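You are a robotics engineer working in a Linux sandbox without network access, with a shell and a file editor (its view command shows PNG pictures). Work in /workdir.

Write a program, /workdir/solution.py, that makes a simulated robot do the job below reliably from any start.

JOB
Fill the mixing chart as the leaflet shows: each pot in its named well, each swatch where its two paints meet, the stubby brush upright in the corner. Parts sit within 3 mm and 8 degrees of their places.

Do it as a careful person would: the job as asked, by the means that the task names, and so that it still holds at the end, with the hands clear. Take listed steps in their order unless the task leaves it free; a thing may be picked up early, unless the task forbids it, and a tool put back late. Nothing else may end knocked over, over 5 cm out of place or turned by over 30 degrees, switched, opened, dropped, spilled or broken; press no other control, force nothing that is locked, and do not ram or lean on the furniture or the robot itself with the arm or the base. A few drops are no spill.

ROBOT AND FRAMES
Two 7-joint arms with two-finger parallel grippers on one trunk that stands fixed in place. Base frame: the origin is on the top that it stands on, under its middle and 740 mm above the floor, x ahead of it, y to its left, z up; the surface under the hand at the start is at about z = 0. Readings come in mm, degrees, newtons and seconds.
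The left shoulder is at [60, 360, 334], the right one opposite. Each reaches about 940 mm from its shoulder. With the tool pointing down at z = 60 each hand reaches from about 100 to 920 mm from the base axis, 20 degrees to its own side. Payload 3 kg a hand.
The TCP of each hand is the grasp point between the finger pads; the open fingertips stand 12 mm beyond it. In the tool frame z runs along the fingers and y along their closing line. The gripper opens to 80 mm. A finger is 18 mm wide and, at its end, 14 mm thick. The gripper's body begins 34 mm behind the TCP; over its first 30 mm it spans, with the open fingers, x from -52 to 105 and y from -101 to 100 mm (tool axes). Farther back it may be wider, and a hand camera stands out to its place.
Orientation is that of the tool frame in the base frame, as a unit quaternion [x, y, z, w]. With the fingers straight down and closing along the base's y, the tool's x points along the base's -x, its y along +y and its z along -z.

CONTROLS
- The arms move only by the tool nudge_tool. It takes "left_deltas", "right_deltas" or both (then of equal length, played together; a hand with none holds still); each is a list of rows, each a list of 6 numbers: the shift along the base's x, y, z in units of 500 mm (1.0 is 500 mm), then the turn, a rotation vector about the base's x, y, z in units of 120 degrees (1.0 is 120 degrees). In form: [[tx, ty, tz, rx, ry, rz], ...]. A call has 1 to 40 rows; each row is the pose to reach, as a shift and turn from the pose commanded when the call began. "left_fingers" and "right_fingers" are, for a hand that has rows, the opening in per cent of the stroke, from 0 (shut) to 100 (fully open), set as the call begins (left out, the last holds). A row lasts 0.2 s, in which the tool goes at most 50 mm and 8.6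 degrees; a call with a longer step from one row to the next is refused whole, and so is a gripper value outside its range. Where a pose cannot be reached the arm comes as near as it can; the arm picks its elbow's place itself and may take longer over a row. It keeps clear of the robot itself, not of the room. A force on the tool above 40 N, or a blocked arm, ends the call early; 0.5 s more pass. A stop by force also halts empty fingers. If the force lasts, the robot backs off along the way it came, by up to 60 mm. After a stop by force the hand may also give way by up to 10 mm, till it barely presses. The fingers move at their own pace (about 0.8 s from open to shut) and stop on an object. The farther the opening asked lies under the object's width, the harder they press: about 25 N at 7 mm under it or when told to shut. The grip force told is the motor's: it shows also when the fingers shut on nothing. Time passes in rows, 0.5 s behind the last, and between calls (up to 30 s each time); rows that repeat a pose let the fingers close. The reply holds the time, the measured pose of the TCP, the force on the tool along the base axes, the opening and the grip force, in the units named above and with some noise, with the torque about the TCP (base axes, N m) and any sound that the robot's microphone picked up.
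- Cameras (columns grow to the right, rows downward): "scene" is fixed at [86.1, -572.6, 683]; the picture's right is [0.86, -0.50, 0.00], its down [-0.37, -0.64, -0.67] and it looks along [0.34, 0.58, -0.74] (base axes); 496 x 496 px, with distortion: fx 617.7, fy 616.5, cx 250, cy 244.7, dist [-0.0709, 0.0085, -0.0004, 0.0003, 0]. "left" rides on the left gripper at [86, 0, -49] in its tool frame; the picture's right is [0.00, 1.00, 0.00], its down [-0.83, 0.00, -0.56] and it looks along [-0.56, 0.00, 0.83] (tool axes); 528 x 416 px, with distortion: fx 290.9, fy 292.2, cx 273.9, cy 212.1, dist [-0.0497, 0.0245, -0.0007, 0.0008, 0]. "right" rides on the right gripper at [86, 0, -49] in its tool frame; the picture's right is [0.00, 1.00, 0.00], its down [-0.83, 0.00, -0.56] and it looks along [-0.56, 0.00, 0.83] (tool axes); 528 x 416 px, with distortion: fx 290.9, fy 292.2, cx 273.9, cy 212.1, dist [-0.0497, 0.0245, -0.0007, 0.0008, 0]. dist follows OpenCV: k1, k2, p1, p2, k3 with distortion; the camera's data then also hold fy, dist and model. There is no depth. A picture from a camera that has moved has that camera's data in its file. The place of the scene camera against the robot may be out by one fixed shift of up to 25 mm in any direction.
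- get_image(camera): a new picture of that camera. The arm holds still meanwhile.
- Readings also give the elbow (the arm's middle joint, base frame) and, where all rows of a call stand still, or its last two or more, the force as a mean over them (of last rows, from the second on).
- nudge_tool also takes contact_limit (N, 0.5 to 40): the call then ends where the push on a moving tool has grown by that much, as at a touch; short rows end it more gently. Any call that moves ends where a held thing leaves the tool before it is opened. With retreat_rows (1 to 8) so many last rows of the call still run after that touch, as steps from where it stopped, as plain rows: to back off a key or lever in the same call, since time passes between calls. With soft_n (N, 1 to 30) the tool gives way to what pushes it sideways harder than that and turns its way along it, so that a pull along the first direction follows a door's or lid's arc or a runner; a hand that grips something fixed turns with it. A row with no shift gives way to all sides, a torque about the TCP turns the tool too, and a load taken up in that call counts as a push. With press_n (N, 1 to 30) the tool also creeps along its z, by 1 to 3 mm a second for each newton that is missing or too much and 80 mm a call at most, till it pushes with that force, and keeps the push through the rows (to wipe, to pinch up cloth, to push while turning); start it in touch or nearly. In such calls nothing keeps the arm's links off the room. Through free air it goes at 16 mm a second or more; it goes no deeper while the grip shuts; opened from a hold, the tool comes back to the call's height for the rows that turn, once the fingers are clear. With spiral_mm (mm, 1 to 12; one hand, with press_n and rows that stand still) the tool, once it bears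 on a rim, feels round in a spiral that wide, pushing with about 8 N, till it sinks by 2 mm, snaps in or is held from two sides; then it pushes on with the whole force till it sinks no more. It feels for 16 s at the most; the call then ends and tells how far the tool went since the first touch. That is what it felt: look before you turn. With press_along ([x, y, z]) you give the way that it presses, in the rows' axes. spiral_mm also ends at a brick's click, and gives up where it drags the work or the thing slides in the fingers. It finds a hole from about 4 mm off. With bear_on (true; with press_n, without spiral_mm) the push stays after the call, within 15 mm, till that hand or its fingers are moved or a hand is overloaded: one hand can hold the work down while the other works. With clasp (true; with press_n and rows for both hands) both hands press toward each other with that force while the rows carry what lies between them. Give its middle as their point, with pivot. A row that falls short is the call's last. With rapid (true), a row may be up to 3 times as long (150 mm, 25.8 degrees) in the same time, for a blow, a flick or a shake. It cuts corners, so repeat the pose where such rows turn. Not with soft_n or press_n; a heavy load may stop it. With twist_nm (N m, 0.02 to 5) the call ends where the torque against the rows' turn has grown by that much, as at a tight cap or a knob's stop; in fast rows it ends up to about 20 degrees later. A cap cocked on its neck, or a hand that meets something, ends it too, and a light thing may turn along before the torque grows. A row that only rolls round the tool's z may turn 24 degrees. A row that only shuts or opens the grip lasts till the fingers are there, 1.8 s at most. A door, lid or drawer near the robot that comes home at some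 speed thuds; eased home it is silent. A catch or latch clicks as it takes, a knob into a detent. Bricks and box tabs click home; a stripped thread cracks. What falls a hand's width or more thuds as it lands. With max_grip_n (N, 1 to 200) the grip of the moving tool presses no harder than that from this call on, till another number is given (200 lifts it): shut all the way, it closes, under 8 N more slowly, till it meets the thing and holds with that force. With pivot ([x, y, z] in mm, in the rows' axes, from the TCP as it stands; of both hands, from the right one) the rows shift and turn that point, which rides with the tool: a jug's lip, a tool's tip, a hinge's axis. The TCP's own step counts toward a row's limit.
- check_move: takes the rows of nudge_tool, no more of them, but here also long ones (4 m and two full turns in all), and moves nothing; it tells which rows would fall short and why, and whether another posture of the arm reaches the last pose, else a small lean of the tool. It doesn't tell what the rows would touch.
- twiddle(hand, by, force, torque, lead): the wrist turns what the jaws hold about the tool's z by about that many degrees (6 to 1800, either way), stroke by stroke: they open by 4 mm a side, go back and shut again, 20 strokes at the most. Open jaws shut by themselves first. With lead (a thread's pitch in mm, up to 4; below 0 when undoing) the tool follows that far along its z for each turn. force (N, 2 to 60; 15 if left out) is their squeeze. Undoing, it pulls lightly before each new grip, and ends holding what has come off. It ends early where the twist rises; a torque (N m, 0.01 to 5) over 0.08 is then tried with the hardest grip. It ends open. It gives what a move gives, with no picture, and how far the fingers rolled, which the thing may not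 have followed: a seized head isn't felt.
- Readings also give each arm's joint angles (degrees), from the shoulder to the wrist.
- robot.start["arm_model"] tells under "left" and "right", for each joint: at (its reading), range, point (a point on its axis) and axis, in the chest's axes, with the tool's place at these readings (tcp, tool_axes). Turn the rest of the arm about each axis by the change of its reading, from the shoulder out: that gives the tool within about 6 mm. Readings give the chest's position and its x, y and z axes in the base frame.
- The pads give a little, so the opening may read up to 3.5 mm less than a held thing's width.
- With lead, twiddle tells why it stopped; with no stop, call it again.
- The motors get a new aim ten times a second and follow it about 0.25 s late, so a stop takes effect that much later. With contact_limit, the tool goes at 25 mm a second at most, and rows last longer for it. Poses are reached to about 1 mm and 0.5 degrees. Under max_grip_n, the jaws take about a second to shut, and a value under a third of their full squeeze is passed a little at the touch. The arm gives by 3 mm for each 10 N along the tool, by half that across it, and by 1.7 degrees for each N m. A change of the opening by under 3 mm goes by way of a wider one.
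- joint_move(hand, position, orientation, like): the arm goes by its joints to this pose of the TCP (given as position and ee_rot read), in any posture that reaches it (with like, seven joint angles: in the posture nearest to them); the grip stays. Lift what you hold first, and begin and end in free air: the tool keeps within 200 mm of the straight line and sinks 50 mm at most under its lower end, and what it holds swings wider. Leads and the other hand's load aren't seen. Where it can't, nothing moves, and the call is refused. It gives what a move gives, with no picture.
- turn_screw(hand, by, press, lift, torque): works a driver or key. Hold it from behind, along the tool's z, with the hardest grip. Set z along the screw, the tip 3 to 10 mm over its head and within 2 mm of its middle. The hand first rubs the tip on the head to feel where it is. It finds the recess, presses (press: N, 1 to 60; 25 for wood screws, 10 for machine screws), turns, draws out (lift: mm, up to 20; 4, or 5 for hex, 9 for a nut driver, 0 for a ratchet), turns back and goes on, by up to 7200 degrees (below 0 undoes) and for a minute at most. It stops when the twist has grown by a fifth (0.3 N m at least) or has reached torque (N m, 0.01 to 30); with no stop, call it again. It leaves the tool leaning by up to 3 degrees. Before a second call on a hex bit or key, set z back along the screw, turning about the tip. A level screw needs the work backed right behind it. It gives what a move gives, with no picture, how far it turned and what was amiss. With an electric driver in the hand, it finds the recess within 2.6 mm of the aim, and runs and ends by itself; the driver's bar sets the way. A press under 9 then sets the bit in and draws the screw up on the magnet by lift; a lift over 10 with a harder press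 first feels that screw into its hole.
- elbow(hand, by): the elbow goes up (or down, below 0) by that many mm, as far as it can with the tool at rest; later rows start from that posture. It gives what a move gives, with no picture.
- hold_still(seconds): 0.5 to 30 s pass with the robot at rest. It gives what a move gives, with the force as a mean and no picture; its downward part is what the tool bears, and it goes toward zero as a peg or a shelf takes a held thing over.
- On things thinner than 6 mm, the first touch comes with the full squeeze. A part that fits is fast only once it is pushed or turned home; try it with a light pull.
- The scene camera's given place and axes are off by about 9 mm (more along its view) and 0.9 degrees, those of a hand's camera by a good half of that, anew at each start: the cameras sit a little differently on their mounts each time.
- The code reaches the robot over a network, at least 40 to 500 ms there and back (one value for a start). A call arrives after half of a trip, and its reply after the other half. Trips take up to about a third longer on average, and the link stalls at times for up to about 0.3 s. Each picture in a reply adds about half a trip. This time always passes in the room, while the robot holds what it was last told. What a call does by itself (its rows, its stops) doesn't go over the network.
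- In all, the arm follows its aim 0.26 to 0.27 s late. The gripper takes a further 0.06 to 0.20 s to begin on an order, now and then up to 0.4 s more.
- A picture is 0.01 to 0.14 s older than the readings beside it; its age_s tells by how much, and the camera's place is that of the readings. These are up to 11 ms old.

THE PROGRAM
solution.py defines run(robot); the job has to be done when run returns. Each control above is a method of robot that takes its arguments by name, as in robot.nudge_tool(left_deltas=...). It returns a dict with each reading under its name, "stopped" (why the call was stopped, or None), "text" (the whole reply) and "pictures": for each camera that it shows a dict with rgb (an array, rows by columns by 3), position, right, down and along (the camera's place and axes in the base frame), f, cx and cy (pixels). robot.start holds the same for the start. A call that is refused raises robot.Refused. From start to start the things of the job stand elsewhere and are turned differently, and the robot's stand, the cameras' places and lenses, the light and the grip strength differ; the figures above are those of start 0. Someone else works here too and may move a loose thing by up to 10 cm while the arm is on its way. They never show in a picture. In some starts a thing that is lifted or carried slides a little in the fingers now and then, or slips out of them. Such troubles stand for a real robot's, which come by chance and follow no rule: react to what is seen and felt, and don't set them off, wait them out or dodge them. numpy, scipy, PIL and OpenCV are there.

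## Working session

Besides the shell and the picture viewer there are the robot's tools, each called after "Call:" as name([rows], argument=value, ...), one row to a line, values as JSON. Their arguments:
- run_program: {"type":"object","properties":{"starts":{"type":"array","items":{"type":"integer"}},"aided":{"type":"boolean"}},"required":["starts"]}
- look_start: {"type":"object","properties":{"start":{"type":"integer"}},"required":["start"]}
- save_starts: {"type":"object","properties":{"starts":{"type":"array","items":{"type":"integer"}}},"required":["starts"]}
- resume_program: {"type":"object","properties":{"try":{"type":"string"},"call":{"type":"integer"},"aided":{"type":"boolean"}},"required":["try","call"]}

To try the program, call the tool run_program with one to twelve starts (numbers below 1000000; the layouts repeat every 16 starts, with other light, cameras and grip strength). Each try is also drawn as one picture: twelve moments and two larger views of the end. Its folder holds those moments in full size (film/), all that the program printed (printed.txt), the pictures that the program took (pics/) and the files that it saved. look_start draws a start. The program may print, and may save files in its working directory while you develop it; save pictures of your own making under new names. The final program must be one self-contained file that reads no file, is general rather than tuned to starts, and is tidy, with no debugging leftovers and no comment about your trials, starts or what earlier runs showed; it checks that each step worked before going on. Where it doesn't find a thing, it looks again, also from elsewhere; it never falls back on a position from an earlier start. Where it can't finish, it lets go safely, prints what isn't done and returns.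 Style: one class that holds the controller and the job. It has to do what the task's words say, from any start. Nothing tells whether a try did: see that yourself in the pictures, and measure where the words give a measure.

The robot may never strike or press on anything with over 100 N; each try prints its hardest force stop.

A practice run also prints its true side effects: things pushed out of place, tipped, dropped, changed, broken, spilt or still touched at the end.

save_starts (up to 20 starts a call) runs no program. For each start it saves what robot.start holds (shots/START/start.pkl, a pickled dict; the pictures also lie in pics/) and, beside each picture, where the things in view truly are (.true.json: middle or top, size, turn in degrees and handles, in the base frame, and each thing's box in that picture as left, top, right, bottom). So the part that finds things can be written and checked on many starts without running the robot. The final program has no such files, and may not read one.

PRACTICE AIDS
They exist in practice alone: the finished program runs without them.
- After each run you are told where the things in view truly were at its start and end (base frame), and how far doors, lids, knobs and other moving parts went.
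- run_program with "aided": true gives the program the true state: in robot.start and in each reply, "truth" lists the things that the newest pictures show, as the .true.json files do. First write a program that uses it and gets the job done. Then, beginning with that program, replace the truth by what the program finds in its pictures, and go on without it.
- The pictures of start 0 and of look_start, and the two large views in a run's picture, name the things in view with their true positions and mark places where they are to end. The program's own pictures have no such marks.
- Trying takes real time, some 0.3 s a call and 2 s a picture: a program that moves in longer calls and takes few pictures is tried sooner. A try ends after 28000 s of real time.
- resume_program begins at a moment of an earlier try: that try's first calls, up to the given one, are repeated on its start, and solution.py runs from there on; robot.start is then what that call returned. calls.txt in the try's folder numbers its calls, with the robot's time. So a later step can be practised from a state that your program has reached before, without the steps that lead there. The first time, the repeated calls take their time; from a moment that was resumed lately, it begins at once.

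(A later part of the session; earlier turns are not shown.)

```bash
cd /workdir; cat src/f_job.py; cat src/z_debug.py src/z_final.py
```

```text
    # ---- Getting to know the table ----

    def find_board(self):
        """Looks from high up, from one place after another, until the board shows."""
        for x, y in product((330, 450), (50, -250, 350)):
            for view in self.look_at((x, y, 0), 450, slant=10, hand="right"):
                seen = self.spot_board(view, pose((x, y, BOARD[2]), -90), 160, 30)
                if seen is not None:
                    self.move_board(seen)
                    return view, seen
        raise RuntimeError("the board is not in sight")

    def find_room(self):
        """Measures the leaflet, the walls and the table's open edge."""
        middle, views = self.board[:3, 3] * (1, 1, 0), []
        for yaw in (0, -25, 25):
            views += self.look_at(middle + (230, 0, 60), 480, yaw, 38, "right")
            self.leaflet = self.spot_leaflet(views)
            if self.leaflet is not None:
                break
        else:
            raise RuntimeError("the leaflet is not in sight")
        aside = self.look_at((450, middle[1] - 450, 0), 500, -20, 20, "right")
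        back = self.spot_line(views + aside, pose(grid(np.arange(self.leaflet[0, 3] + 100, 1100, 3), middle[1], 0), 90))
        edge = self.spot_line(aside, pose(grid(380, np.arange(middle[1] - 250, -1100, -3), 0)))
        views += aside + self.look_at((400, middle[1] + 450, 0), 500, 60, 30, "left")
        side = self.spot_line(views[-1:], pose(grid(380, np.arange(middle[1] + 250, 1200, 3), 0)))
        self.walls = [self.walls[0] if back is None else back[0], self.walls[1] if side is None else side[1]]
        self.table_edge = self.table_edge if edge is None else edge[1] + 15
        return views

    def get_ready(self):
        """Raises the hands, finds board and room, calibrates both cameras on the board and surveys the table."""
        lifts = {hand: np.outer(np.linspace(0.1, 1, 10), [0, 0, (420 - self.tool(hand)[2, 3]) / 500, 0, 0, 0])
                 for hand in HANDS}
        self.call("nudge_tool", **{hand + "_deltas": rows.tolist() for hand, rows in lifts.items()})
        self.park("left")
        sightings = [self.find_board()]
        views = self.find_room()
        for hand, side in HANDS.items():
            for yaw, slant, distance in ((0, 0, 300), (70, 25, 230), (-70, 25, 230), (0, 35, 220), (0, -15, 210)):
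                for view in self.look_at(self.board[:3, 3], distance, yaw * side, slant, hand):
                    seen = self.spot_board(view, self.board, 32, 2)
                    sightings += [] if seen is None else [(view, seen)]
        if min(sum(view.hand == hand for view, _ in sightings) for hand in HANDS) < 3:
            raise RuntimeError("the board shows in too few views")
        self.calibrate(sightings)
        for view in views:
            view.frame = view.mount @ self.fix[view.hand]
        self.leaflet = self.fit("leaflet", self.leaflet, views[:1], [], (9, 9, 0.5, 0.5, 0.5, 3))[0]
        views += [view for view, _ in sightings]
        for yaw, slant in ((0, 5), (40, 20)):
            if len(self.frames) < len(PARTS):
                self.survey(views, yaw, slant)

    def survey(self, views, yaw, slant):
        """Adds views of the whole table to the given ones, and finds the parts that are not known in them."""
        for y, x in product(np.linspace(self.table_edge + 180, self.walls[1] - 200, 4), (self.walls[0] - 240, 200)):
            views += self.look_at((x, y, 0), 340, yaw, slant * np.sign(x - 300))
        tiles = self.table_points(36)
        tiles = tiles[~self.over_board(tiles, -10)]
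        self.scan(views, sorted(tiles, key=lambda tile: -self.clutter(tile, views)), 0.1)

    def seek(self, name, near, turn=0):
        """Finds a part again: from three sides around where it last was, then farther out, then all over."""
        views = []
        for distance, reach in ((230, 110), (340, 220)):
            for yaw, slant in ((0, 5), (65, 28), (-65, 28)):
                views += self.look_at((*near[:2], 0), distance, yaw + turn, slant)
            self.check_board(views[-3:])
            self.review(views[-3:])
            self.scan(views, self.tiles(near, reach), 0.45)
            self.scan(views, self.tiles(near, min(reach, 150)), 0.25, tumbled=True)
            if name in self.frames:
                return
        self.survey(views, 30 + turn, 15)

    def check_board(self, views):
        """Follows the board as it is nudged about; gives its frame in the first view that shows enough of it."""
        parts = [self.body_of(*item) for item in self.frames.items()]
        for view in views:
            if self.support("board", self.board[None], [view], parts)[1] > 40:
                seen = self.spot_board(view, self.board, 10, 2, parts, (9, 9, 0.5, 0.2, 0.2, 4))
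                if seen is None:
                    self.lost["board"] = self.board[:3, 3]
                    raise RuntimeError("the board is not where it was")
                self.move_board(seen)
                return

    # ---- Choosing grasps and places ----

    def grasps(self, name, tilts, skews, shifts):
        """Ways to take a part. The fingers may lean, sit off its middle, or come skew so that closing turns it."""
        kind, frame = PARTS[name][0], self.frames[name]
        size, axes, bottom = SIZE[kind], frame[:3, :3], self.lowest(kind, frame)
        if kind == "swatch":
            lines = [(axes[:, i] * side, size[i]) for i, side in product(range(3), (-1, 1)) if abs(axes[2, i]) < 0.72]
        elif abs(frame[2, 2]) > 0.95:
            lines = [(line, size[0]) for line in (frame @ pose(yaw=np.arange(0, 360, 15)))[:, :3, 0]]
            skews = shifts = (0,)
        else:
            lines = [(unit(np.cross(axes[:, 2], UP)) * side, size[0]) for side in (-1, 1)]
        point = frame[:3, 3] + axes[:, 2] * (GRIP_HEIGHT[kind] - size[2] / 2) * (frame[2, 2] > 0.8 or kind == "brush")
        floor = max(bottom, BOARD[2] - 1 if self.over_board(point, 5) else 0)
        point[2] = max(point[2], floor + 14.5, 2 * frame[2, 3] - bottom - 27)
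        options = []
        for (line, width), tilt, skew, shift in product(lines, tilts, skews, shifts):
            fingers = unit(line * line[2] - UP)
            square = pose(point)
            square[:3, :3] = np.c_[np.cross(line, fingers), line, fingers]
            length = abs(square[:3, 0] @ axes) @ size
            if abs(shift) <= length / 2 - 11 + 1e-3 and abs(skew) <= length * 0.75:
                square = square @ pose((shift, 0, 0))
                load = Record(name=name, width=width, grip=inv(square @ pose(pitch=tilt)) @ frame)
                options.append(Record(tool=square @ pose(yaw=skew, pitch=tilt), load=load,
                                      opening=width + 16 + 10 * bool(skew),
                                      cost=0.5 * abs(tilt) + 2 * abs(skew) + 2 * abs(shift) + 40 * abs(line[2])))
        return options

    def free_spots(self, name):
        """Open places on the table, near a part, where it could be taken up again in any way."""
        points, solids = self.table_points(30), self.solids(name)[1:]
        merit = 3 * np.minimum(self.distance(points + UP * 10, solids), 65)
        merit += np.minimum(self.distance(points + UP * 70, solids), 150)
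        merit += np.minimum(points[:, 1] - self.table_edge, 100) + np.minimum(points[:, 0], 220)
        merit -= 0.1 * norm(points - self.frames[name][:3, 3], axis=1)
        for model in self.models.values():
            merit += 0.5 * np.minimum(norm(points - model["point"][0], axis=1), 280)
        return points[np.argsort(-merit)[:3]]

    def choose(self, hand, load, frames, cost, start):
        """The cheapest of the frames at which the hand can leave its load, or None."""
        tools, solids = frames @ inv(load.grip), self.solids(load.name)
        costs, postures = self.postures(hand, tools, self.hand_spheres(load.width + 8), solids, HOVER)
        costs += cost + 0.08 * abs(postures - start).sum(1)
        best = costs.argmin()
        goal = Record(frame=frames[best], joints=postures[best], cost=costs[best], final=not cost)
        return goal if goal.cost < np.inf else None

    def layover(self, hand, load, start):
        """Where to set a part down for a new grasp, turned toward upright about the fingers' closing line."""
        kind, frame = PARTS[load.name][0], self.frames[load.name]
        tool = frame @ inv(load.grip)
        up = np.eye(3)[abs(frame[2, :3]).argmax()] if kind == "swatch" or abs(frame[2, 2]) > 0.7 else (1, 1, 0)
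        level = Rotation.align_vectors([UP], [frame[:3, :3] @ (frame[2, :3] * up)])[0].as_rotvec(degrees=True)
        frame, line = moved(frame, np.r_[-frame[:3, 3], level]), Rotation.from_rotvec(level, True).apply(tool[:3, 1])
        options, spots = [], self.free_spots(load.name)
        for turn, whole in ((0, 0), (90, 90), (-90, -90), (68, 90), (-68, -90)):
            if not turn or (frame[2, 2] < 0.7 and (turn == whole or kind != "brush")):
                rest, turned = (moved(frame, np.r_[0, 0, 0, line * angle]) for angle in (whole, turn))
                options.append((150 * (1 - rest[2, 2]) + abs(whole - turn), raised(turned, -self.lowest(kind, turned))))
        for cost, turned in sorted(options, key=lambda option: option[0]):
            frames = np.concatenate([pose(spot, np.arange(0, 360, 30)) @ turned for spot in spots])
            choice = self.choose(hand, load, frames, 150 + cost, start)
            if choice:
                return choice
        return None

    def destination(self, hand, load, start, aside, limit=np.inf):
        """The part's place on the chart if it can go there as it is held, else a place on the table, else None."""
        yaws = np.arange(0, 360, 15 if PARTS[load.name][0] in RINGS else 180)
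        goal = None if aside else self.choose(hand, load, self.slot(load.name, yaws), 0, start)
        return goal or (self.layover(hand, load, start) if limit > 150 else None)

    def plan(self, name, aside=False):
        """The best hand and grasp for a part, judged by both the taking and the leaving, or None."""
        solids, best, limit = self.solids(), None, np.inf
        for tilts, skews, shifts, enough in (((0,), (0,), (0,), 90), ((-15, 15, 28), (0,), (0,), 90),
                                             ((-28, 40, 48, 54), (0,), (0,), 300),
                                             ((0, -20, 20, 40, 48), (0, -8, 8, -16, 16, -28, 28), (0, -9, 9), 0)):
            grasps = self.grasps(name, tilts, skews, shifts)
            for hand, opening in product(HANDS, sorted({grasp.opening for grasp in grasps})):
                group = [grasp for grasp in grasps if grasp.opening == opening]
                tools, spheres = np.array([grasp.tool for grasp in group]), self.hand_spheres(opening)
                costs, postures = self.postures(hand, tools, spheres, solids, HOVER)
                costs += [grasp.cost for grasp in group] + 0.03 * abs(postures - self.joints(hand)).sum(1)
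                costs += 5 * np.clip(6 - self.hand_room(tools, spheres, self.solids(name)[1:]), 0, 6)
                costs += 8 * (hand != self.active) + 0.06 * max(0, -HANDS[hand] * tools[0, 1, 3])
                for i in np.argsort(costs)[:3]:
                    load, left = group[i].load, limit - costs[i] if costs[i] < limit else 0
                    goal = left and self.destination(hand, load, postures[i], aside, left)
                    if goal and goal.cost < left:
                        best = Record(hand=hand, joints=postures[i], aside=aside, final=goal.final, **vars(group[i]))
                        limit = costs[i] + goal.cost
            if limit < enough + 150 * aside:
                break
        return best

    def make_way(self, name, spot):
        """A plan that sets aside the nearest other part around a spot, if possible one not yet placed, or None."""
        gaps = {other: norm(frame[:2, 3] - spot[:2]) + 45 * self.seated(other)
                for other, frame in self.frames.items() if other != name}
        plans = (self.plan(other, aside=True) for other in sorted(gaps, key=gaps.get) if gaps[other] < 125)
        return next(filter(None, plans), None)

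    # ---- Handling ----

    def pick(self, plan):
        """Looks at the part from just above, grasps it and lifts it."""
        hand, name = plan.hand, plan.load.name
        before, above = self.frames[name], raised(plan.tool, HOVER)
        self.travel(hand, above, plan.joints)
        self.set_fingers(plan.opening)
        self.review([self.look()], [name])
        if self.lost:
            raise RuntimeError(f"not where it was: {', '.join(self.lost)}")
        tool = self.frames[name] @ inv(before) @ plan.tool
        if self.hand_room(tool, self.hand_spheres(plan.opening), self.solids()) < -1.5:
            raise RuntimeError(f"the hand has no room at the {name}")
        self.way_out = raised(tool, HOVER)
        stopped = self.slide(self.way_out) or self.slide(tool, contact_limit=5)
        if not stopped and norm(between(self.tool(hand), tool)) < 3.5:
            self.set_fingers(0)
            if abs(self.state[hand + "_width"] + 0.7 - plan.load.width) < 3:
                offset = (inv(self.tool(hand)) @ tool)[:3, 3] * (1, 0, 1)
                self.load = Record(name=name, width=plan.load.width, grip=pose(offset) @ plan.load.grip)
                self.rise()
                return
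            self.set_fingers(plan.opening)
        self.shunned.append((hand, above))
        self.lose(name)
        raise RuntimeError(f"the fingers got no hold of the {name}")

    def rise(self):
        """Brings the hand back up the way it came down."""
        if self.way_out is not None:
            self.slide(raised(self.aim, self.way_out[2, 3] - self.aim[2, 3]))
            self.way_out = None

    def gauge(self, view):
        """Measures how the part sits between the fingers, and tells whether it has slid there."""
        name, tool = self.load.name, self.tool(view.hand)
        kind, guess, axes = PARTS[name][0], tool @ self.load.grip, level_axes(tool)
        x, z, pitch = grid(span(12, 2), np.arange(-6, 15, 2), span(36, 6)).T
        frames = tool @ pose(np.c_[x, 0 * x, z], 0, pitch) @ self.load.grip
        frame, support = self.fit(kind, guess, [view], [], (2, 1.5, 0.3, 0.5, 1, 1), axes)
        found, _ = self.search(kind, frames, [view], [], np.zeros((1, 3)))
        found, more = max((self.fit(kind, start, [view], [], (2, 1.5, 2, 0.5, 4, 1), axes) for start in (guess, found)),
                          key=lambda fit: fit[1])
        if max(support, more) < 0.35:
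            raise RuntimeError(f"the {name} does not show between the fingers")
        slid = more > support + 0.03 and norm(between(frame, found) * np.repeat([1, 0.7], 3)) > 2.5
        self.frames[name] = found if slid else frame
        self.load.grip = inv(tool) @ self.frames[name]
        return slid

    def insert(self, slot):
        """Lowers the held part into its place, feeling for it where it meets the rim; tells whether it went in."""
        name, tool = self.load.name, slot @ inv(self.load.grip)
        axes, offsets = level_axes(tool), grid(span(4, 0.25), span(4, 0.25), 0)
        bias = self.biases.setdefault((self.active, PARTS[name][0]), np.zeros(3))
        belief = np.exp(-norm((offsets - bias) / (2, 1.1, 1), axis=1) ** 2)
        for _ in range(7):
            aim = pose(axes @ offsets[belief.argmax()]) @ tool
            if self.slide(raised(aim, DEPTH + 3.5), contact_limit=6):
                return False
            self.slide(raised(aim, -2.5), 2.5, contact_limit=3.5)
            *landed, height = (self.frames[name] - slot)[:3, 3] @ axes
            if height < 3:
                bias[:2] += 0.4 * (landed - bias[:2])
                return True
            belief *= 1 - 0.9 * np.exp(-(norm(offsets[:, :2] - landed, axis=1) / 0.9) ** 2)
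        self.nudge(np.zeros((2, 6)), press_n=3, spiral_mm=4, press_along=[0, 0, -1])
        self.aim = self.tool(self.active)
        return self.frames[name][2, 3] - slot[2, 3] < 3

    def set_down(self, frame):
        """Lowers the held part until it touches, and tells that it may be let go."""
        tool = frame @ inv(self.load.grip)
        if not self.slide(raised(tool, 6), contact_limit=4):
            self.slide(raised(tool, -3), 2.5, contact_limit=3)
        return True

    def release(self):
        width, self.load = self.state[self.active + "_width"], None
        self.set_fingers(width + 8.5)
        self.rise()

    def deliver(self, aside):
        """Takes the held part to its place or to a free spot on the table, lets go there and checks the result."""
        hand, name = self.active, self.load.name
        for _ in range(5):
            goal = self.destination(hand, self.load, self.joints(hand), aside)
            if not goal:
                break
            self.travel(hand, raised(goal.frame @ inv(self.load.grip), HOVER), goal.joints)
            view, board = self.look(), self.board
            if self.gauge(view):
                continue
            if goal.final:
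                self.check_board([view])
            frame = self.board @ inv(board) @ goal.frame
            self.way_out = self.aim
            if self.insert(frame) if goal.final else self.set_down(frame):
                self.release()
                view = self.look()
                if goal.final:
                    self.frames[name] = frame
                    self.check_board([view])
                self.review([view], [name])
                return
            self.rise()
        raise RuntimeError(f"the {name} could not be left where it should")

    def let_go(self):
        """Lowers the held part straight down until it rests, and opens the fingers there."""
        name, self.way_out = self.load.name, self.aim
        self.slide(raised(self.aim, -3 - self.lowest(PARTS[name][0], self.frames[name])), contact_limit=3)
        self.release()
        self.lose(name)

    # ---- The job ----

    def recover(self):
        """Gets back to a safe state: the hand up and empty, and everything found that was lost."""
        self.rise()
        if self.load:
            try:
                self.deliver(aside=True)
            except RuntimeError:
                if self.load:
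                    self.let_go()
        if self.lost.pop("board", None) is not None:
            self.find_board()
        for _ in range(3):
            if self.lost:
                name = next(iter(self.lost))
                self.seek(name, self.lost[name])
                self.lost.pop(name, None)

    def place(self, name):
        """Brings one part to its place, over as many grasps as it takes."""
        last, staged = self.board[:3, 3], False
        for attempt in range(14):
            try:
                last = self.lost.get(name, last)
                self.recover()
                if self.seated(name):
                    return
                if name not in self.frames:
                    self.seek(name, last, 30 * (attempt % 3 - 1))
                    if name not in self.frames:
                        return
                    continue
                plan, frame = self.plan(name), self.frames[name]
                if not plan or (staged and not plan.final and frame[2, 2] > 0.9):
                    plan = self.make_way(name, (self.slot(name) if plan else frame)[:3, 3]) or plan
                if not plan:
                    return
                self.pick(plan)
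                self.deliver(plan.aside)
                staged = not plan.final and frame[2, 2] > 0.9
            except (RuntimeError, self.robot.Refused) as trouble:
                self.report(trouble)

    def inspect(self):
        """Looks over the whole chart from two sides and checks each part that is taken to be in its place."""
        views = self.look_at(self.board[:3, 3], 280, 0, 5) + self.look_at(self.board[:3, 3], 280, 60, 25)
        self.check_board(views)
        self.review(views, [name for name in PARTS if self.seated(name)])

    @staticmethod
    def report(trouble):
        print(f"Trouble: {trouble}.")

    def finish(self):
        """Lets go, clears the hands away and tells what is not done."""
        for step in (self.rise, lambda: self.load and self.let_go(), lambda: self.active and self.park(self.active)):
            try:
                step()
            except (RuntimeError, self.robot.Refused) as trouble:
                self.report(trouble)
        missing = [name for name in PARTS if not self.seated(name)]
        print(f"Not in place: {', '.join(missing)}." if missing else "The chart is complete.")

    def run(self):
        try:
            self.get_ready()
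            for _ in range(3):
                for name in PARTS:
                    self.place(name)
                self.inspect()
                if all(map(self.seated, PARTS)):
                    break
        except (RuntimeError, self.robot.Refused) as trouble:
            self.report(trouble)
        finally:
            self.finish()


import pickle, time, traceback, copy
np.set_printoptions(precision=2, suppress=True, linewidth=200)
def _d(T):
    return '%s y%.0f t%.0f' % (T[:3, 3].round(1), np.degrees(np.arctan2(-T[0, 1], T[1, 1])), np.degrees(np.arctan2(T[2, 0], -T[2, 2])))
class Debug(MixingChart):
    def __init__(self, robot):
        self.f = open('log.txt', 'w'); self.n = 0; self.t0 = time.time(); self.shots = []; self.events = []; self.pecks = 0; self.sup = None
        super().__init__(robot)
    def log(self, *a):
        print('%4d %6.1f %5.0f' % (self.n, self.state['t'], time.time() - self.t0), *a, file=self.f, flush=True)
    def report(self, t):
        self.log('TROUBLE', t); self.events.append('%d:%s' % (self.n, str(t).replace('the ', '').replace(' swatch', '')[:34]))
    def call(self, control, **a):
        self.n += 1; h = self.active or 'left'; held = self.load and self.load.name
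        try: r = super().call(control, **a)
        except self.robot.Refused as e:
            extra = ''
            if control == 'joint_move':
                q = np.array([a['like']]); T = self.forward(h, q)[0]
                extra = (_d(T[0]), q.round(), 'arm', self.arm_room(h, q).round(), 'hand', self.hand_room(T, self.hand_spheres(self.state[h + '_width']), self.fixtures()[3:] + self.other_arm(h)).round())
            self.log('REFUSED', control, h, extra or a, e); raise
        except RuntimeError:
            self.log('SLIP', control, held, _d(self.tool(h)), self.state['stopped']); raise
        if control == 'joint_move':
            q = self.joints(h)[None]
            self.log('  jm', h, _d(self.tool(h)), 'err', norm(self.tool(h)[:3, 3] - a['position']).round(1), 'dq', abs(self.joints(h) - a['like']).max().round(0), self.joints(h).round(), 'w', self.state[h + '_width'], 'arm', self.arm_room(h, q).round(), r or '')
        if r and 'as much as was asked' not in r: self.log('STOP', control, r, self.state[h + '_contact_force'], _d(self.tool(h)))
        if any(w in self.state['text'] for w in ('sound', 'thud', 'click', 'heard')): self.log('SOUND', [l for l in self.state['text'].split('\n') if any(w in l for w in ('sound', 'thud', 'click', 'heard'))])
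        return r
    def slide(self, goal, *a, **k):
        hand = self.active; q = self.joints(hand); r = super().slide(goal, *a, **k)
        self.log('  sl', goal[:3, 3].round(1), 'err', between(goal, self.tool(hand)), k.get('contact_limit', ''), 'F', self.state[hand + '_contact_force'], 'dq', abs(self.joints(hand) - q).max().round(0), 'w', self.state[hand + '_width'], (r or '')[:18])
        if k.get('contact_limit') == 3.5:
            self.pecks += 1; self.log('  peck', ((self.frames[self.load.name] - self._slot)[:3, 3] @ level_axes(goal)), np.array(self.state[hand + '_contact_force']) @ level_axes(goal))
        return r
    def insert(self, slot):
        self._slot = slot; p = self.pecks; r = super().insert(slot); T = self.tool(self.active)
        self.log('INSERT', self.load.name, self.active, r, self.pecks - p, (self.frames[self.load.name] - slot)[:3, 3] @ level_axes(T), _d(T)); return r
    def set_fingers(self, width):
        super().set_fingers(width); hand = self.active; self.log('  fingers', round(width, 1), self.state[hand + '_width'], self.state[hand + '_grip_force'], 'F', self.state[hand + '_contact_force'])
    def develop(self, hand, picture):
        if hasattr(self, 'load'):
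            self.n += 1
            self.shots.append(copy.deepcopy(dict(n=self.n, hand=hand, pic={k: v for k, v in picture.items() if k != 'rgb'}, state={k: v for k, v in self.state.items() if k not in ('pictures', 'truth')},
                 **{k: getattr(self, k) for k in ('fix', 'board', 'leaflet', 'walls', 'table_edge', 'frames', 'lost', 'load', 'active', 'shunned', 'biases', 'aim', 'way_out')})))
            self.log('  look', hand, len(self.shots) - 1)
        return super().develop(hand, picture)
    def calibrate(self, s):
        super().calibrate(s); self.log('CAL', len(s), self.board[:3, 3], bearing(self.board[:3, 0]).round(2), [between(pose(), f) for f in self.fix.values()], np.round(self.walls), round(self.table_edge), self.leaflet[:3, 3])
    def scan(self, *a, **k):
        old = set(self.frames)
        if len(old) == len(PARTS): return
        super().scan(*a, **k)
        self.log('SCAN', a[2:], k, {n: (self.frames[n][:3, 3].round().tolist(), self.frames[n][2, 2].round(2).item()) for n in self.frames if n not in old}, 'missing', [n for n in PARTS if n not in self.frames])
    def plan(self, name, *a, **k):
        p = super().plan(name, *a, **k)
        self.log('PLAN', name, self.frames[name][:3, 3].round(), self.frames[name][2, :3], p and (p.hand, _d(p.tool), int(p.opening), 'final' if p.final else 'layover', p.aside)); return p
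    def colour_costs(self, *a):
        self.cc = super().colour_costs(*a); return self.cc
    def refine(self, *a):
        r = super().refine(*a); self.ref = r; return r
    def track(self, name, views, least):
        old = self.frames[name]; seated = self.seated(name); super().track(name, views, least)
        other = min([v for k, v in self.cc.items() if k != name], default=np.array([9.]))
        self.log('TRACK' if least > .3 else '  track', name, 'seated' if seated else 'loose', 'ok' if name in self.frames else 'LOST', between(old, self.ref[0]), 'sup %.2f col %.2f %.2f' % (self.ref[1], self.cc[name].item(), other.item()))
    def fit(self, kind, start, *a, **k):
        r = super().fit(kind, start, *a, **k); self.sup = round(r[1], 2); self.fits = getattr(self, 'fits', [])[-3:] + [r]
        return r
    def check_board(self, views):
        old = self.board
        try: super().check_board(views)
        finally: self.log('BOARD', between(old, self.board)[[0, 1, 5]], self.sup, 'dz %.2f' % (self.fits[-1][0][2, 3] - BOARD[2]))
    def gauge(self, view):
        old = self.frames[self.load.name]; A = np.kron(np.eye(2), level_axes(self.tool(view.hand))); r = None
        try: r = super().gauge(view); return r
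        finally: self.log('GAUGE', self.load.name, 'SLID' if r else r, *['%s %.2f' % ((between(old, f) @ A).round(1), s) for f, s in self.fits[-3:]])
    def seek(self, name, *a):
        self.log('SEEK', name); self.events.append('seek ' + name.replace(' swatch', '')); return super().seek(name, *a)
def run(robot):
    J = Debug(robot)
    try: J.run()
    except Exception: J.log(traceback.format_exc()); print('CRASH', traceback.format_exc()[-300:])
    pickle.dump(J.shots, open('shots.pkl', 'wb'))
    print('calls', J.n, 'real', round(time.time() - J.t0), 'pecks', J.pecks, J.events[:14])
def run(robot):
    MixingChart(robot).run()
```

```bash
cd /workdir; ls runs | tail -20; ls runs/013_start0; for r in 0 2 5 9; do echo == $r; grep -E "INSERT" runs/013_start$r/log.txt | cut -c1-170; done
```

```text
008_start12
008_start2
008_start3
008_start4
008_start5
008_start6
008_start7
008_start8
008_start9
009_start13
009_start14
009_start15
010_start9
011_start0
011_start5
012_start2
013_start0
013_start2
013_start5
013_start9
calls.txt
film
film.png
log.txt
pics
printed.txt
shots.pkl
solution.py
== 0
 158  280.3   241 INSERT yellow pot left True 3 [ 0.69 -0.2  -0.05] [419.7 232.6  41.4] y-21 t1
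 178  313.0   263 INSERT magenta pot right True 1 [-0.07  0.26 -0.03] [421.2 169.6  40. ] y60 t1
 199  351.5   290 INSERT green pot left True 1 [-0.46  0.34  0.03] [421.2 107.5  39.3] y-30 t54
 218  382.3   312 INSERT black pot left True 1 [ 0.15 -0.6  -0.02] [421.2  46.5  40.7] y-45 t1
 243  424.5   341 INSERT white pot right True 3 [ 1.13 -0.45 -0.16] [368.4 295.2  40.5] y75 t0
 260  461.2   376 INSERT blue pot right True 1 [-0.19 -0.21 -0.37] [318.9 294.5  39.7] y90 t-15
 293  526.4   429 INSERT red pot left True 7 [0.11 0.27 1.82] [267.9 295.1  42.4] y-15 t39
 324  575.0   463 INSERT cream swatch left True 7 [-1.75 -0.64  0.45] [369.9 231.9  35.3] y-0 t3
 369  658.5   528 INSERT pale pink swatch left False 7 [0.77 1.94 4.5 ] [366.6 172.6  41.3] y-89 t2
 384  678.4   545 INSERT pale pink swatch left True 4 [-2.08 -0.32  1.39] [366.7 168.7  35.8] y-91 t2
 418  734.2   583 INSERT mint swatch right True 3 [-0.92 -0.28  0.66] [366.1 107.1  36.5] y90 t0
 460  802.5   627 INSERT grey swatch right True 3 [-1.98  0.3  -0.33] [366.6  49.2  35.2] y90 t-0
 856 1610.5  1199 INSERT violet swatch left True 7 [-4.86 -1.9  -2.78] [319.  170.9  36.5] y-0 t0
 876 1640.5  1219 INSERT teal swatch left True 1 [-1.01 -0.14  2.17] [316.6 109.2  45.7] y-90 t-1
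 941 1802.4  1461 INSERT navy swatch right True 7 [-2.76 -0.48 -1.  ] [315.9  48.9  36.2] y90 t0
 975 1862.7  1511 INSERT orange swatch right True 7 [-3.88 -0.41 -1.9 ] [266.5 234.1  36. ] y90 t0
1020 1947.7  1574 INSERT crimson swatch right True 3 [-0.49 -0.46 -0.2 ] [266.4 170.5  34.7] y90 t-1
1041 1982.9  1602 INSERT brown swatch right True 3 [-2.14  0.03  0.35] [266.4 109.2  34.8] y90 t1
1406 2609.8  2056 INSERT brush left False 7 [3.42 0.88 3.48] [420.3 296.1  68.4] y179 t-1
1411 2618.2  2064 INSERT brush left False 0 [-0.72  0.28 10.99] [416.5 295.6  75.9] y180 t-0
1430 2653.1  2107 INSERT brush left False 7 [ 2.85 -0.6   3.08] [420.3 294.5  68. ] y180 t0
1614 3193.8  2680 INSERT brush left True 2 [0.08 0.59 2.35] [421.1 298.5  67.8] y74 t84
1769 3570.8  3361 INSERT leaf green swatch right True 7 [-3.76  0.48 -0.3 ] [317.6 231.2  38.2] y90 t-13
2162 4246.3  3851 INSERT teal swatch left True 1 [-1.07 -0.04  0.28] [315.9 108.7  36.1] y-91 t-2
2201 4304.1  3892 INSERT navy swatch right True 2 [-1.74 -0.34 -0.25] [315.7  47.2  36.3] y90 t-1
2231 4357.9  3937 INSERT brown swatch right True 7 [-3.99 -0.57 -0.41] [265.9 113.4  34.4] y90 t0
== 2
  97  174.4   152 INSERT yellow pot right True 2 [0.56 0.45 0.33] [421.4 132.   40.7] y45 t1
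 114  201.4   172 INSERT magenta pot right True 1 [-0.18 -0.1   0.34] [420.8  70.1  40.5] y0 t0
 131  229.0   192 INSERT green pot right True 1 [ 0.61 -0.82  0.35] [420.1   9.   39.9] y-15 t28
 150  259.3   212 INSERT black pot right True 1 [-0.01 -0.    0.28] [420.2 -53.8  40.7] y0 t1
 167  286.4   232 INSERT white pot right True 1 [-0.02 -1.19  0.16] [368.6 196.5  40.3] y-30 t1
 186  313.7   251 INSERT blue pot right True 2 [ 0.17 -0.8  -0.08] [319.5 195.7  40. ] y-30 t1
 208  354.9   284 INSERT red pot left True 2 [ 0.97  0.06 -0.05] [268.1 195.9  40.6] y-45 t15
 242  405.2   317 INSERT cream swatch right True 7 [-1.79  0.57 -0.3 ] [369.5 133.3  35. ] y91 t-0
 267  443.8   347 INSERT pale pink swatch left True 1 [-0.34  0.55  0.77] [368.4  69.5  36.5] y-90 t-15
 325  547.1   414 INSERT mint swatch left True 1 [-0.35 -0.03 -0.05] [368.9   8.2  36.4] y-90 t-1
 652 1142.8   769 INSERT leaf green swatch right True 7 [-3.98 -1.06 -2.44] [317.5 131.9  35.1] y180 t1
 673 1177.6   791 INSERT violet swatch left True 1 [-0.96 -0.27 -0.22] [319.   71.7  35.9] y-90 t-0
 693 1209.0   810 INSERT teal swatch right True 1 [-0.6   0.01 -0.28] [318.9   8.7  36.3] y89 t-1
 729 1269.5   853 INSERT navy swatch left True 7 [-4.18  0.78 -2.08] [318.4 -54.9  35.1] y-90 t1
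 750 1305.0   878 INSERT orange swatch right True 1 [-1.41 -0.25  0.3 ] [268.2 132.9  36.2] y0 t2
 813 1405.1   953 INSERT crimson swatch right True 4 [-3.34 -0.31  2.56] [268.3  73.1  37.8] y90 t0
 849 1465.0   998 INSERT brown swatch left False 7 [ 6.27 -0.58  5.2 ] [269.5  18.9  45.3] y-90 t1
 868 1505.8  1034 INSERT brown swatch left False 7 [0.23 1.06 4.82] [267.9  13.3  44.9] y-91 t1
 887 1546.9  1071 INSERT brown swatch left False 7 [5.67 1.34 4.73] [266.8  18.3  44.9] y-87 t1
 906 1574.9  1095 INSERT brown swatch left False 7 [ 2.59 -0.28  4.46] [268.9  15.9  44.6] y-90 t1
 942 1630.7  1140 INSERT brown swatch left True 7 [-3.    0.18 -0.8 ] [268.1   6.6  34.6] y-91 t0
1013 1750.8  1243 INSERT maroon swatch right True 1 [-1.3  -0.2  -0.07] [267.8 -56.   40.1] y90 t-0
1037 1787.5  1270 INSERT brush left True 3 [ 1.26 -0.67  0.74] [419.5 196.4  67.2] y-30 t-3
== 5
  94  172.0   156 INSERT yellow pot left True 2 [ 1.59 -0.45  0.49] [421.2 182.   40.1] y-45 t0
 136  227.2   198 INSERT magenta pot left True 1 [ 0.37 -0.53 -0.1 ] [421.6 121.4  41.2] y-90 t54
 155  260.7   225 INSERT green pot left True 1 [-0.22 -0.51 -0.06] [420.8  59.   38.8] y-45 t54
 177  299.6   252 INSERT black pot right True 1 [-0.6   0.11  0.29] [422.2  -3.1  38.8] y45 t1
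 197  333.5   277 INSERT white pot right True 2 [-0.32 -0.    0.39] [370.  245.8  40.4] y45 t1
 219  374.2   308 INSERT blue pot left True 2 [ 1.39 -0.08  0.21] [317.6 246.   40.4] y-30 t16
 238  415.0   346 INSERT red pot left True 1 [ 1.14 -0.62  0.31] [270.1 243.8  39.4] y150 t-27
 270  467.4   384 INSERT cream swatch right True 7 [-0.86 -0.41  0.2 ] [368.9 182.6  35.1] y90 t1
 296  507.8   412 INSERT pale pink swatch left True 4 [-1.06  0.34 -0.18] [368.6 120.6  34.8] y-90 t-1
 326  565.7   454 INSERT mint swatch left False 7 [-0.98  0.1   6.39] [369.   60.4  42.6] y-90 t-0
 345  591.9   474 INSERT mint swatch left True 7 [-2.4   0.25 -0.55] [368.7  59.4  35.8] y-90 t-1
 378  642.3   510 INSERT grey swatch right True 7 [-1.   -0.31  0.17] [368.8  -3.1  37.8] y90 t0
 408  690.6   547 INSERT leaf green swatch right True 7 [-1.29  0.31 -0.08] [319.4 182.6  35.9] y90 t0
 488  855.8   698 INSERT violet swatch right True 7 [-1.34 -0.6  -1.52] [318.9 122.2  34.6] y90 t0
 524  911.1   738 INSERT teal swatch right True 1 [-0.74  0.08  0.  ] [318.4  53.5  36.5] y90 t-1
 561  973.5   783 INSERT navy swatch left True 7 [-3.76  0.78 -1.78] [318.   -6.8  36.2] y-90 t1
 597 1034.9   827 INSERT orange swatch right True 7 [-3.22  0.58 -2.37] [266.8 179.5  34.6] y180 t1
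 614 1062.5   847 INSERT crimson swatch right True 1 [-1.27  0.01  0.17] [268.2 118.5  34.6] y89 t1
 631 1088.7   866 INSERT brown swatch right True 1 [-0.48 -0.03 -0.13] [267.9  57.2  34.7] y90 t-0
 651 1119.4   886 INSERT maroon swatch left True 1 [-1.46 -0.26  1.57] [268.4  -5.6  39.8] y-90 t-0
 670 1149.2   909 INSERT brush left True 2 [1.56 0.08 0.67] [418.8 244.4  67.3] y-45 t-3
== 9
 123  204.8   181 INSERT yellow pot left True 7 [-0.71 -0.64 -0.05] [419.9 232.   40.9] y-15 t54
 304  516.9   433 INSERT green pot left True 7 [-1.75 -0.86 -2.26] [418.3 110.1  41.4] y-30 t-2
 327  552.2   455 INSERT black pot left True 3 [ 0.34 -0.36  0.43] [420.6  46.7  40.2] y-30 t2
 344  581.4   478 INSERT white pot left True 1 [ 0.03 -0.64 -0.13] [368.4 295.4  39.4] y-0 t15
 374  626.4   513 INSERT blue pot left True 7 [ 0.91  0.24 -0.1 ] [317.7 295.5  40.2] y-15 t29
 400  667.2   542 INSERT red pot left True 4 [ 1.37 -0.34 -0.31] [269.  296.7  39.5] y-90 t54
 423  701.0   566 INSERT cream swatch left True 4 [-1.21 -0.46  0.17] [369.1 231.3  35.6] y-91 t-1
 453  765.4   621 INSERT pale pink swatch right True 1 [-0.24  0.71  0.42] [369.4 168.8  36.1] y90 t-1
 492  827.3   665 INSERT mint swatch right True 3 [-1.52  0.   -0.33] [369.2 108.9  35.5] y90 t0
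 551  934.1   749 INSERT grey swatch left True 3 [-2.01 -0.34  0.61] [369.3  44.8  36.2] y-90 t-15
 571  969.9   779 INSERT leaf green swatch left True 2 [-1.62  0.15  0.8 ] [315.1 232.2  36.1] y180 t-14
 592 1005.5   801 INSERT violet swatch right True 1 [-1.17  0.51 -0.2 ] [319.5 169.   35.2] y90 t-0
 609 1032.0   818 INSERT teal swatch right True 1 [-0.89  0.44 -0.01] [319.5 108.5  35.7] y90 t-0
 632 1064.1   840 INSERT navy swatch right True 4 [-0.64 -0.47 -0.13] [318.6  44.3  36.5] y90 t-1
 650 1095.0   865 INSERT orange swatch right True 1 [-0.81  0.18 -0.24] [269.3 231.4  35.8] y90 t-0
 667 1122.5   885 INSERT crimson swatch right True 1 [-0.92 -0.2  -0.24] [268.7 169.1  35.6] y90 t-1
 685 1150.9   906 INSERT brown swatch right True 1 [-1.21  0.24 -0.23] [269.5 106.6  36. ] y90 t-1
 724 1222.0   954 INSERT maroon swatch right True 2 [-0.9  -0.23 -0.34] [268.9  45.9  35.3] y90 t-1
 751 1265.1   991 INSERT brush left True 3 [1.13 0.03 0.29] [425.9 297.9  67.7] y-150 t-5
```

```bash
cd /workdir; cat dev/vt.py; cat dev/ed.py; cat runs/013_start5/printed.txt
```

```text
import sys,glob,pickle,time; sys.path.insert(0,'/workdir/dev')
exec(''.join(open(f).read() for f in sorted(glob.glob('/workdir/src/[a-y]_*.py'))))
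np.set_printoptions(precision=2,suppress=True,linewidth=170)
def mk(J,h,r,im):
    J.state.update(r); return J.develop(h,im['pictures'][h])
def yaw_of(T): return np.degrees(np.arctan2(T[1,0],T[0,0]))
def overlay(J,view,items,scale=2,crop=None,solids=[]):
    I=(np.clip(view.light/np.percentile(view.light,99),0,1)**(1/2.2)*255).astype(np.uint8)[:,:,::-1]
    I=cv2.resize(I,None,fx=scale,fy=scale,interpolation=cv2.INTER_CUBIC)
    for kind,T in items:
        _,px,n,sh=J.trace(view,kind,T[None],solids)
        for p in px[0][sh[0]]: cv2.circle(I,tuple(np.round(((p+.5)*scale-.5)*16).astype(int)),16,(0,255,255),-1,cv2.LINE_AA,4)
    if crop:
        c=(J.project(view,items[0][1][:3,3])*scale).astype(int); I=cv2.getRectSubPix(I,(crop,crop),tuple(map(float,c)))
    return I[::-1,::-1].copy()
def sheet(ims,cols,out='/workdir/pics/m.png'):
    ims=list(ims)
    while len(ims)%cols: ims.append(0*ims[0])
    cv2.imwrite(out,np.vstack([np.hstack(ims[i:i+cols]) for i in range(0,len(ims),cols)]))
def shots_of(run):
    """(shot metadata, picture) pairs of a debug run"""
    import os,json
    S=pickle.load(open(f'/workdir/runs/{run}/shots.pkl','rb'))
    files=sorted(glob.glob(f'/workdir/runs/{run}/pics/*_left.png')+glob.glob(f'/workdir/runs/{run}/pics/*_right.png'),key=lambda f:int(os.path.basename(f).split('_')[0]))
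    files=[f for f in files if not os.path.basename(f).startswith('000')]
    if len(files)!=len(S): print('MISMATCH',len(files),len(S))
    for s,f in zip(S,files):
        s['file']=f; s['pic']=dict(s['pic'],rgb=cv2.imread(f)[:,:,::-1].copy())
    return S
def revive(s,start=0):
    R=Record(start=pickle.load(open(f'/workdir/shots/{start}/start.pkl','rb')))
    J=MixingChart(R); J.state.update(s['state'])
    for k in ('fix','board','leaflet','walls','table_edge','frames','lost','load','active','shunned','biases','aim','way_out'):
        if k in s: setattr(J,k,s[k])
    return J,J.develop(s['hand'],s['pic'])
def sub(p, a, b):
    s=open(p).read(); assert s.count(a)==1, (p, a, s.count(a)); open(p,'w').write(s.replace(a,b))
def cut(p, a, b, new):
    s=open(p).read(); i=s.index(a); j=s.index(b,i) if b else len(s); open(p,'w').write(s[:i]+new+s[j:])
H,I,V,W,M,J,D=['/workdir/src/'+x+'.py' for x in 'a_head b_init c_vision d_world e_motion f_job z_debug'.split()]
The chart is complete.
calls 696 real 986 pecks 76 ['105:right arm refuses way', '110:right arm refuses way', '115:right arm refuses way', '120:right arm refuses way', '421:left arm refuses way', '427:left arm refuses way', '433:left arm refuses way', '439:left arm refuses way', 'seek brush']
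```

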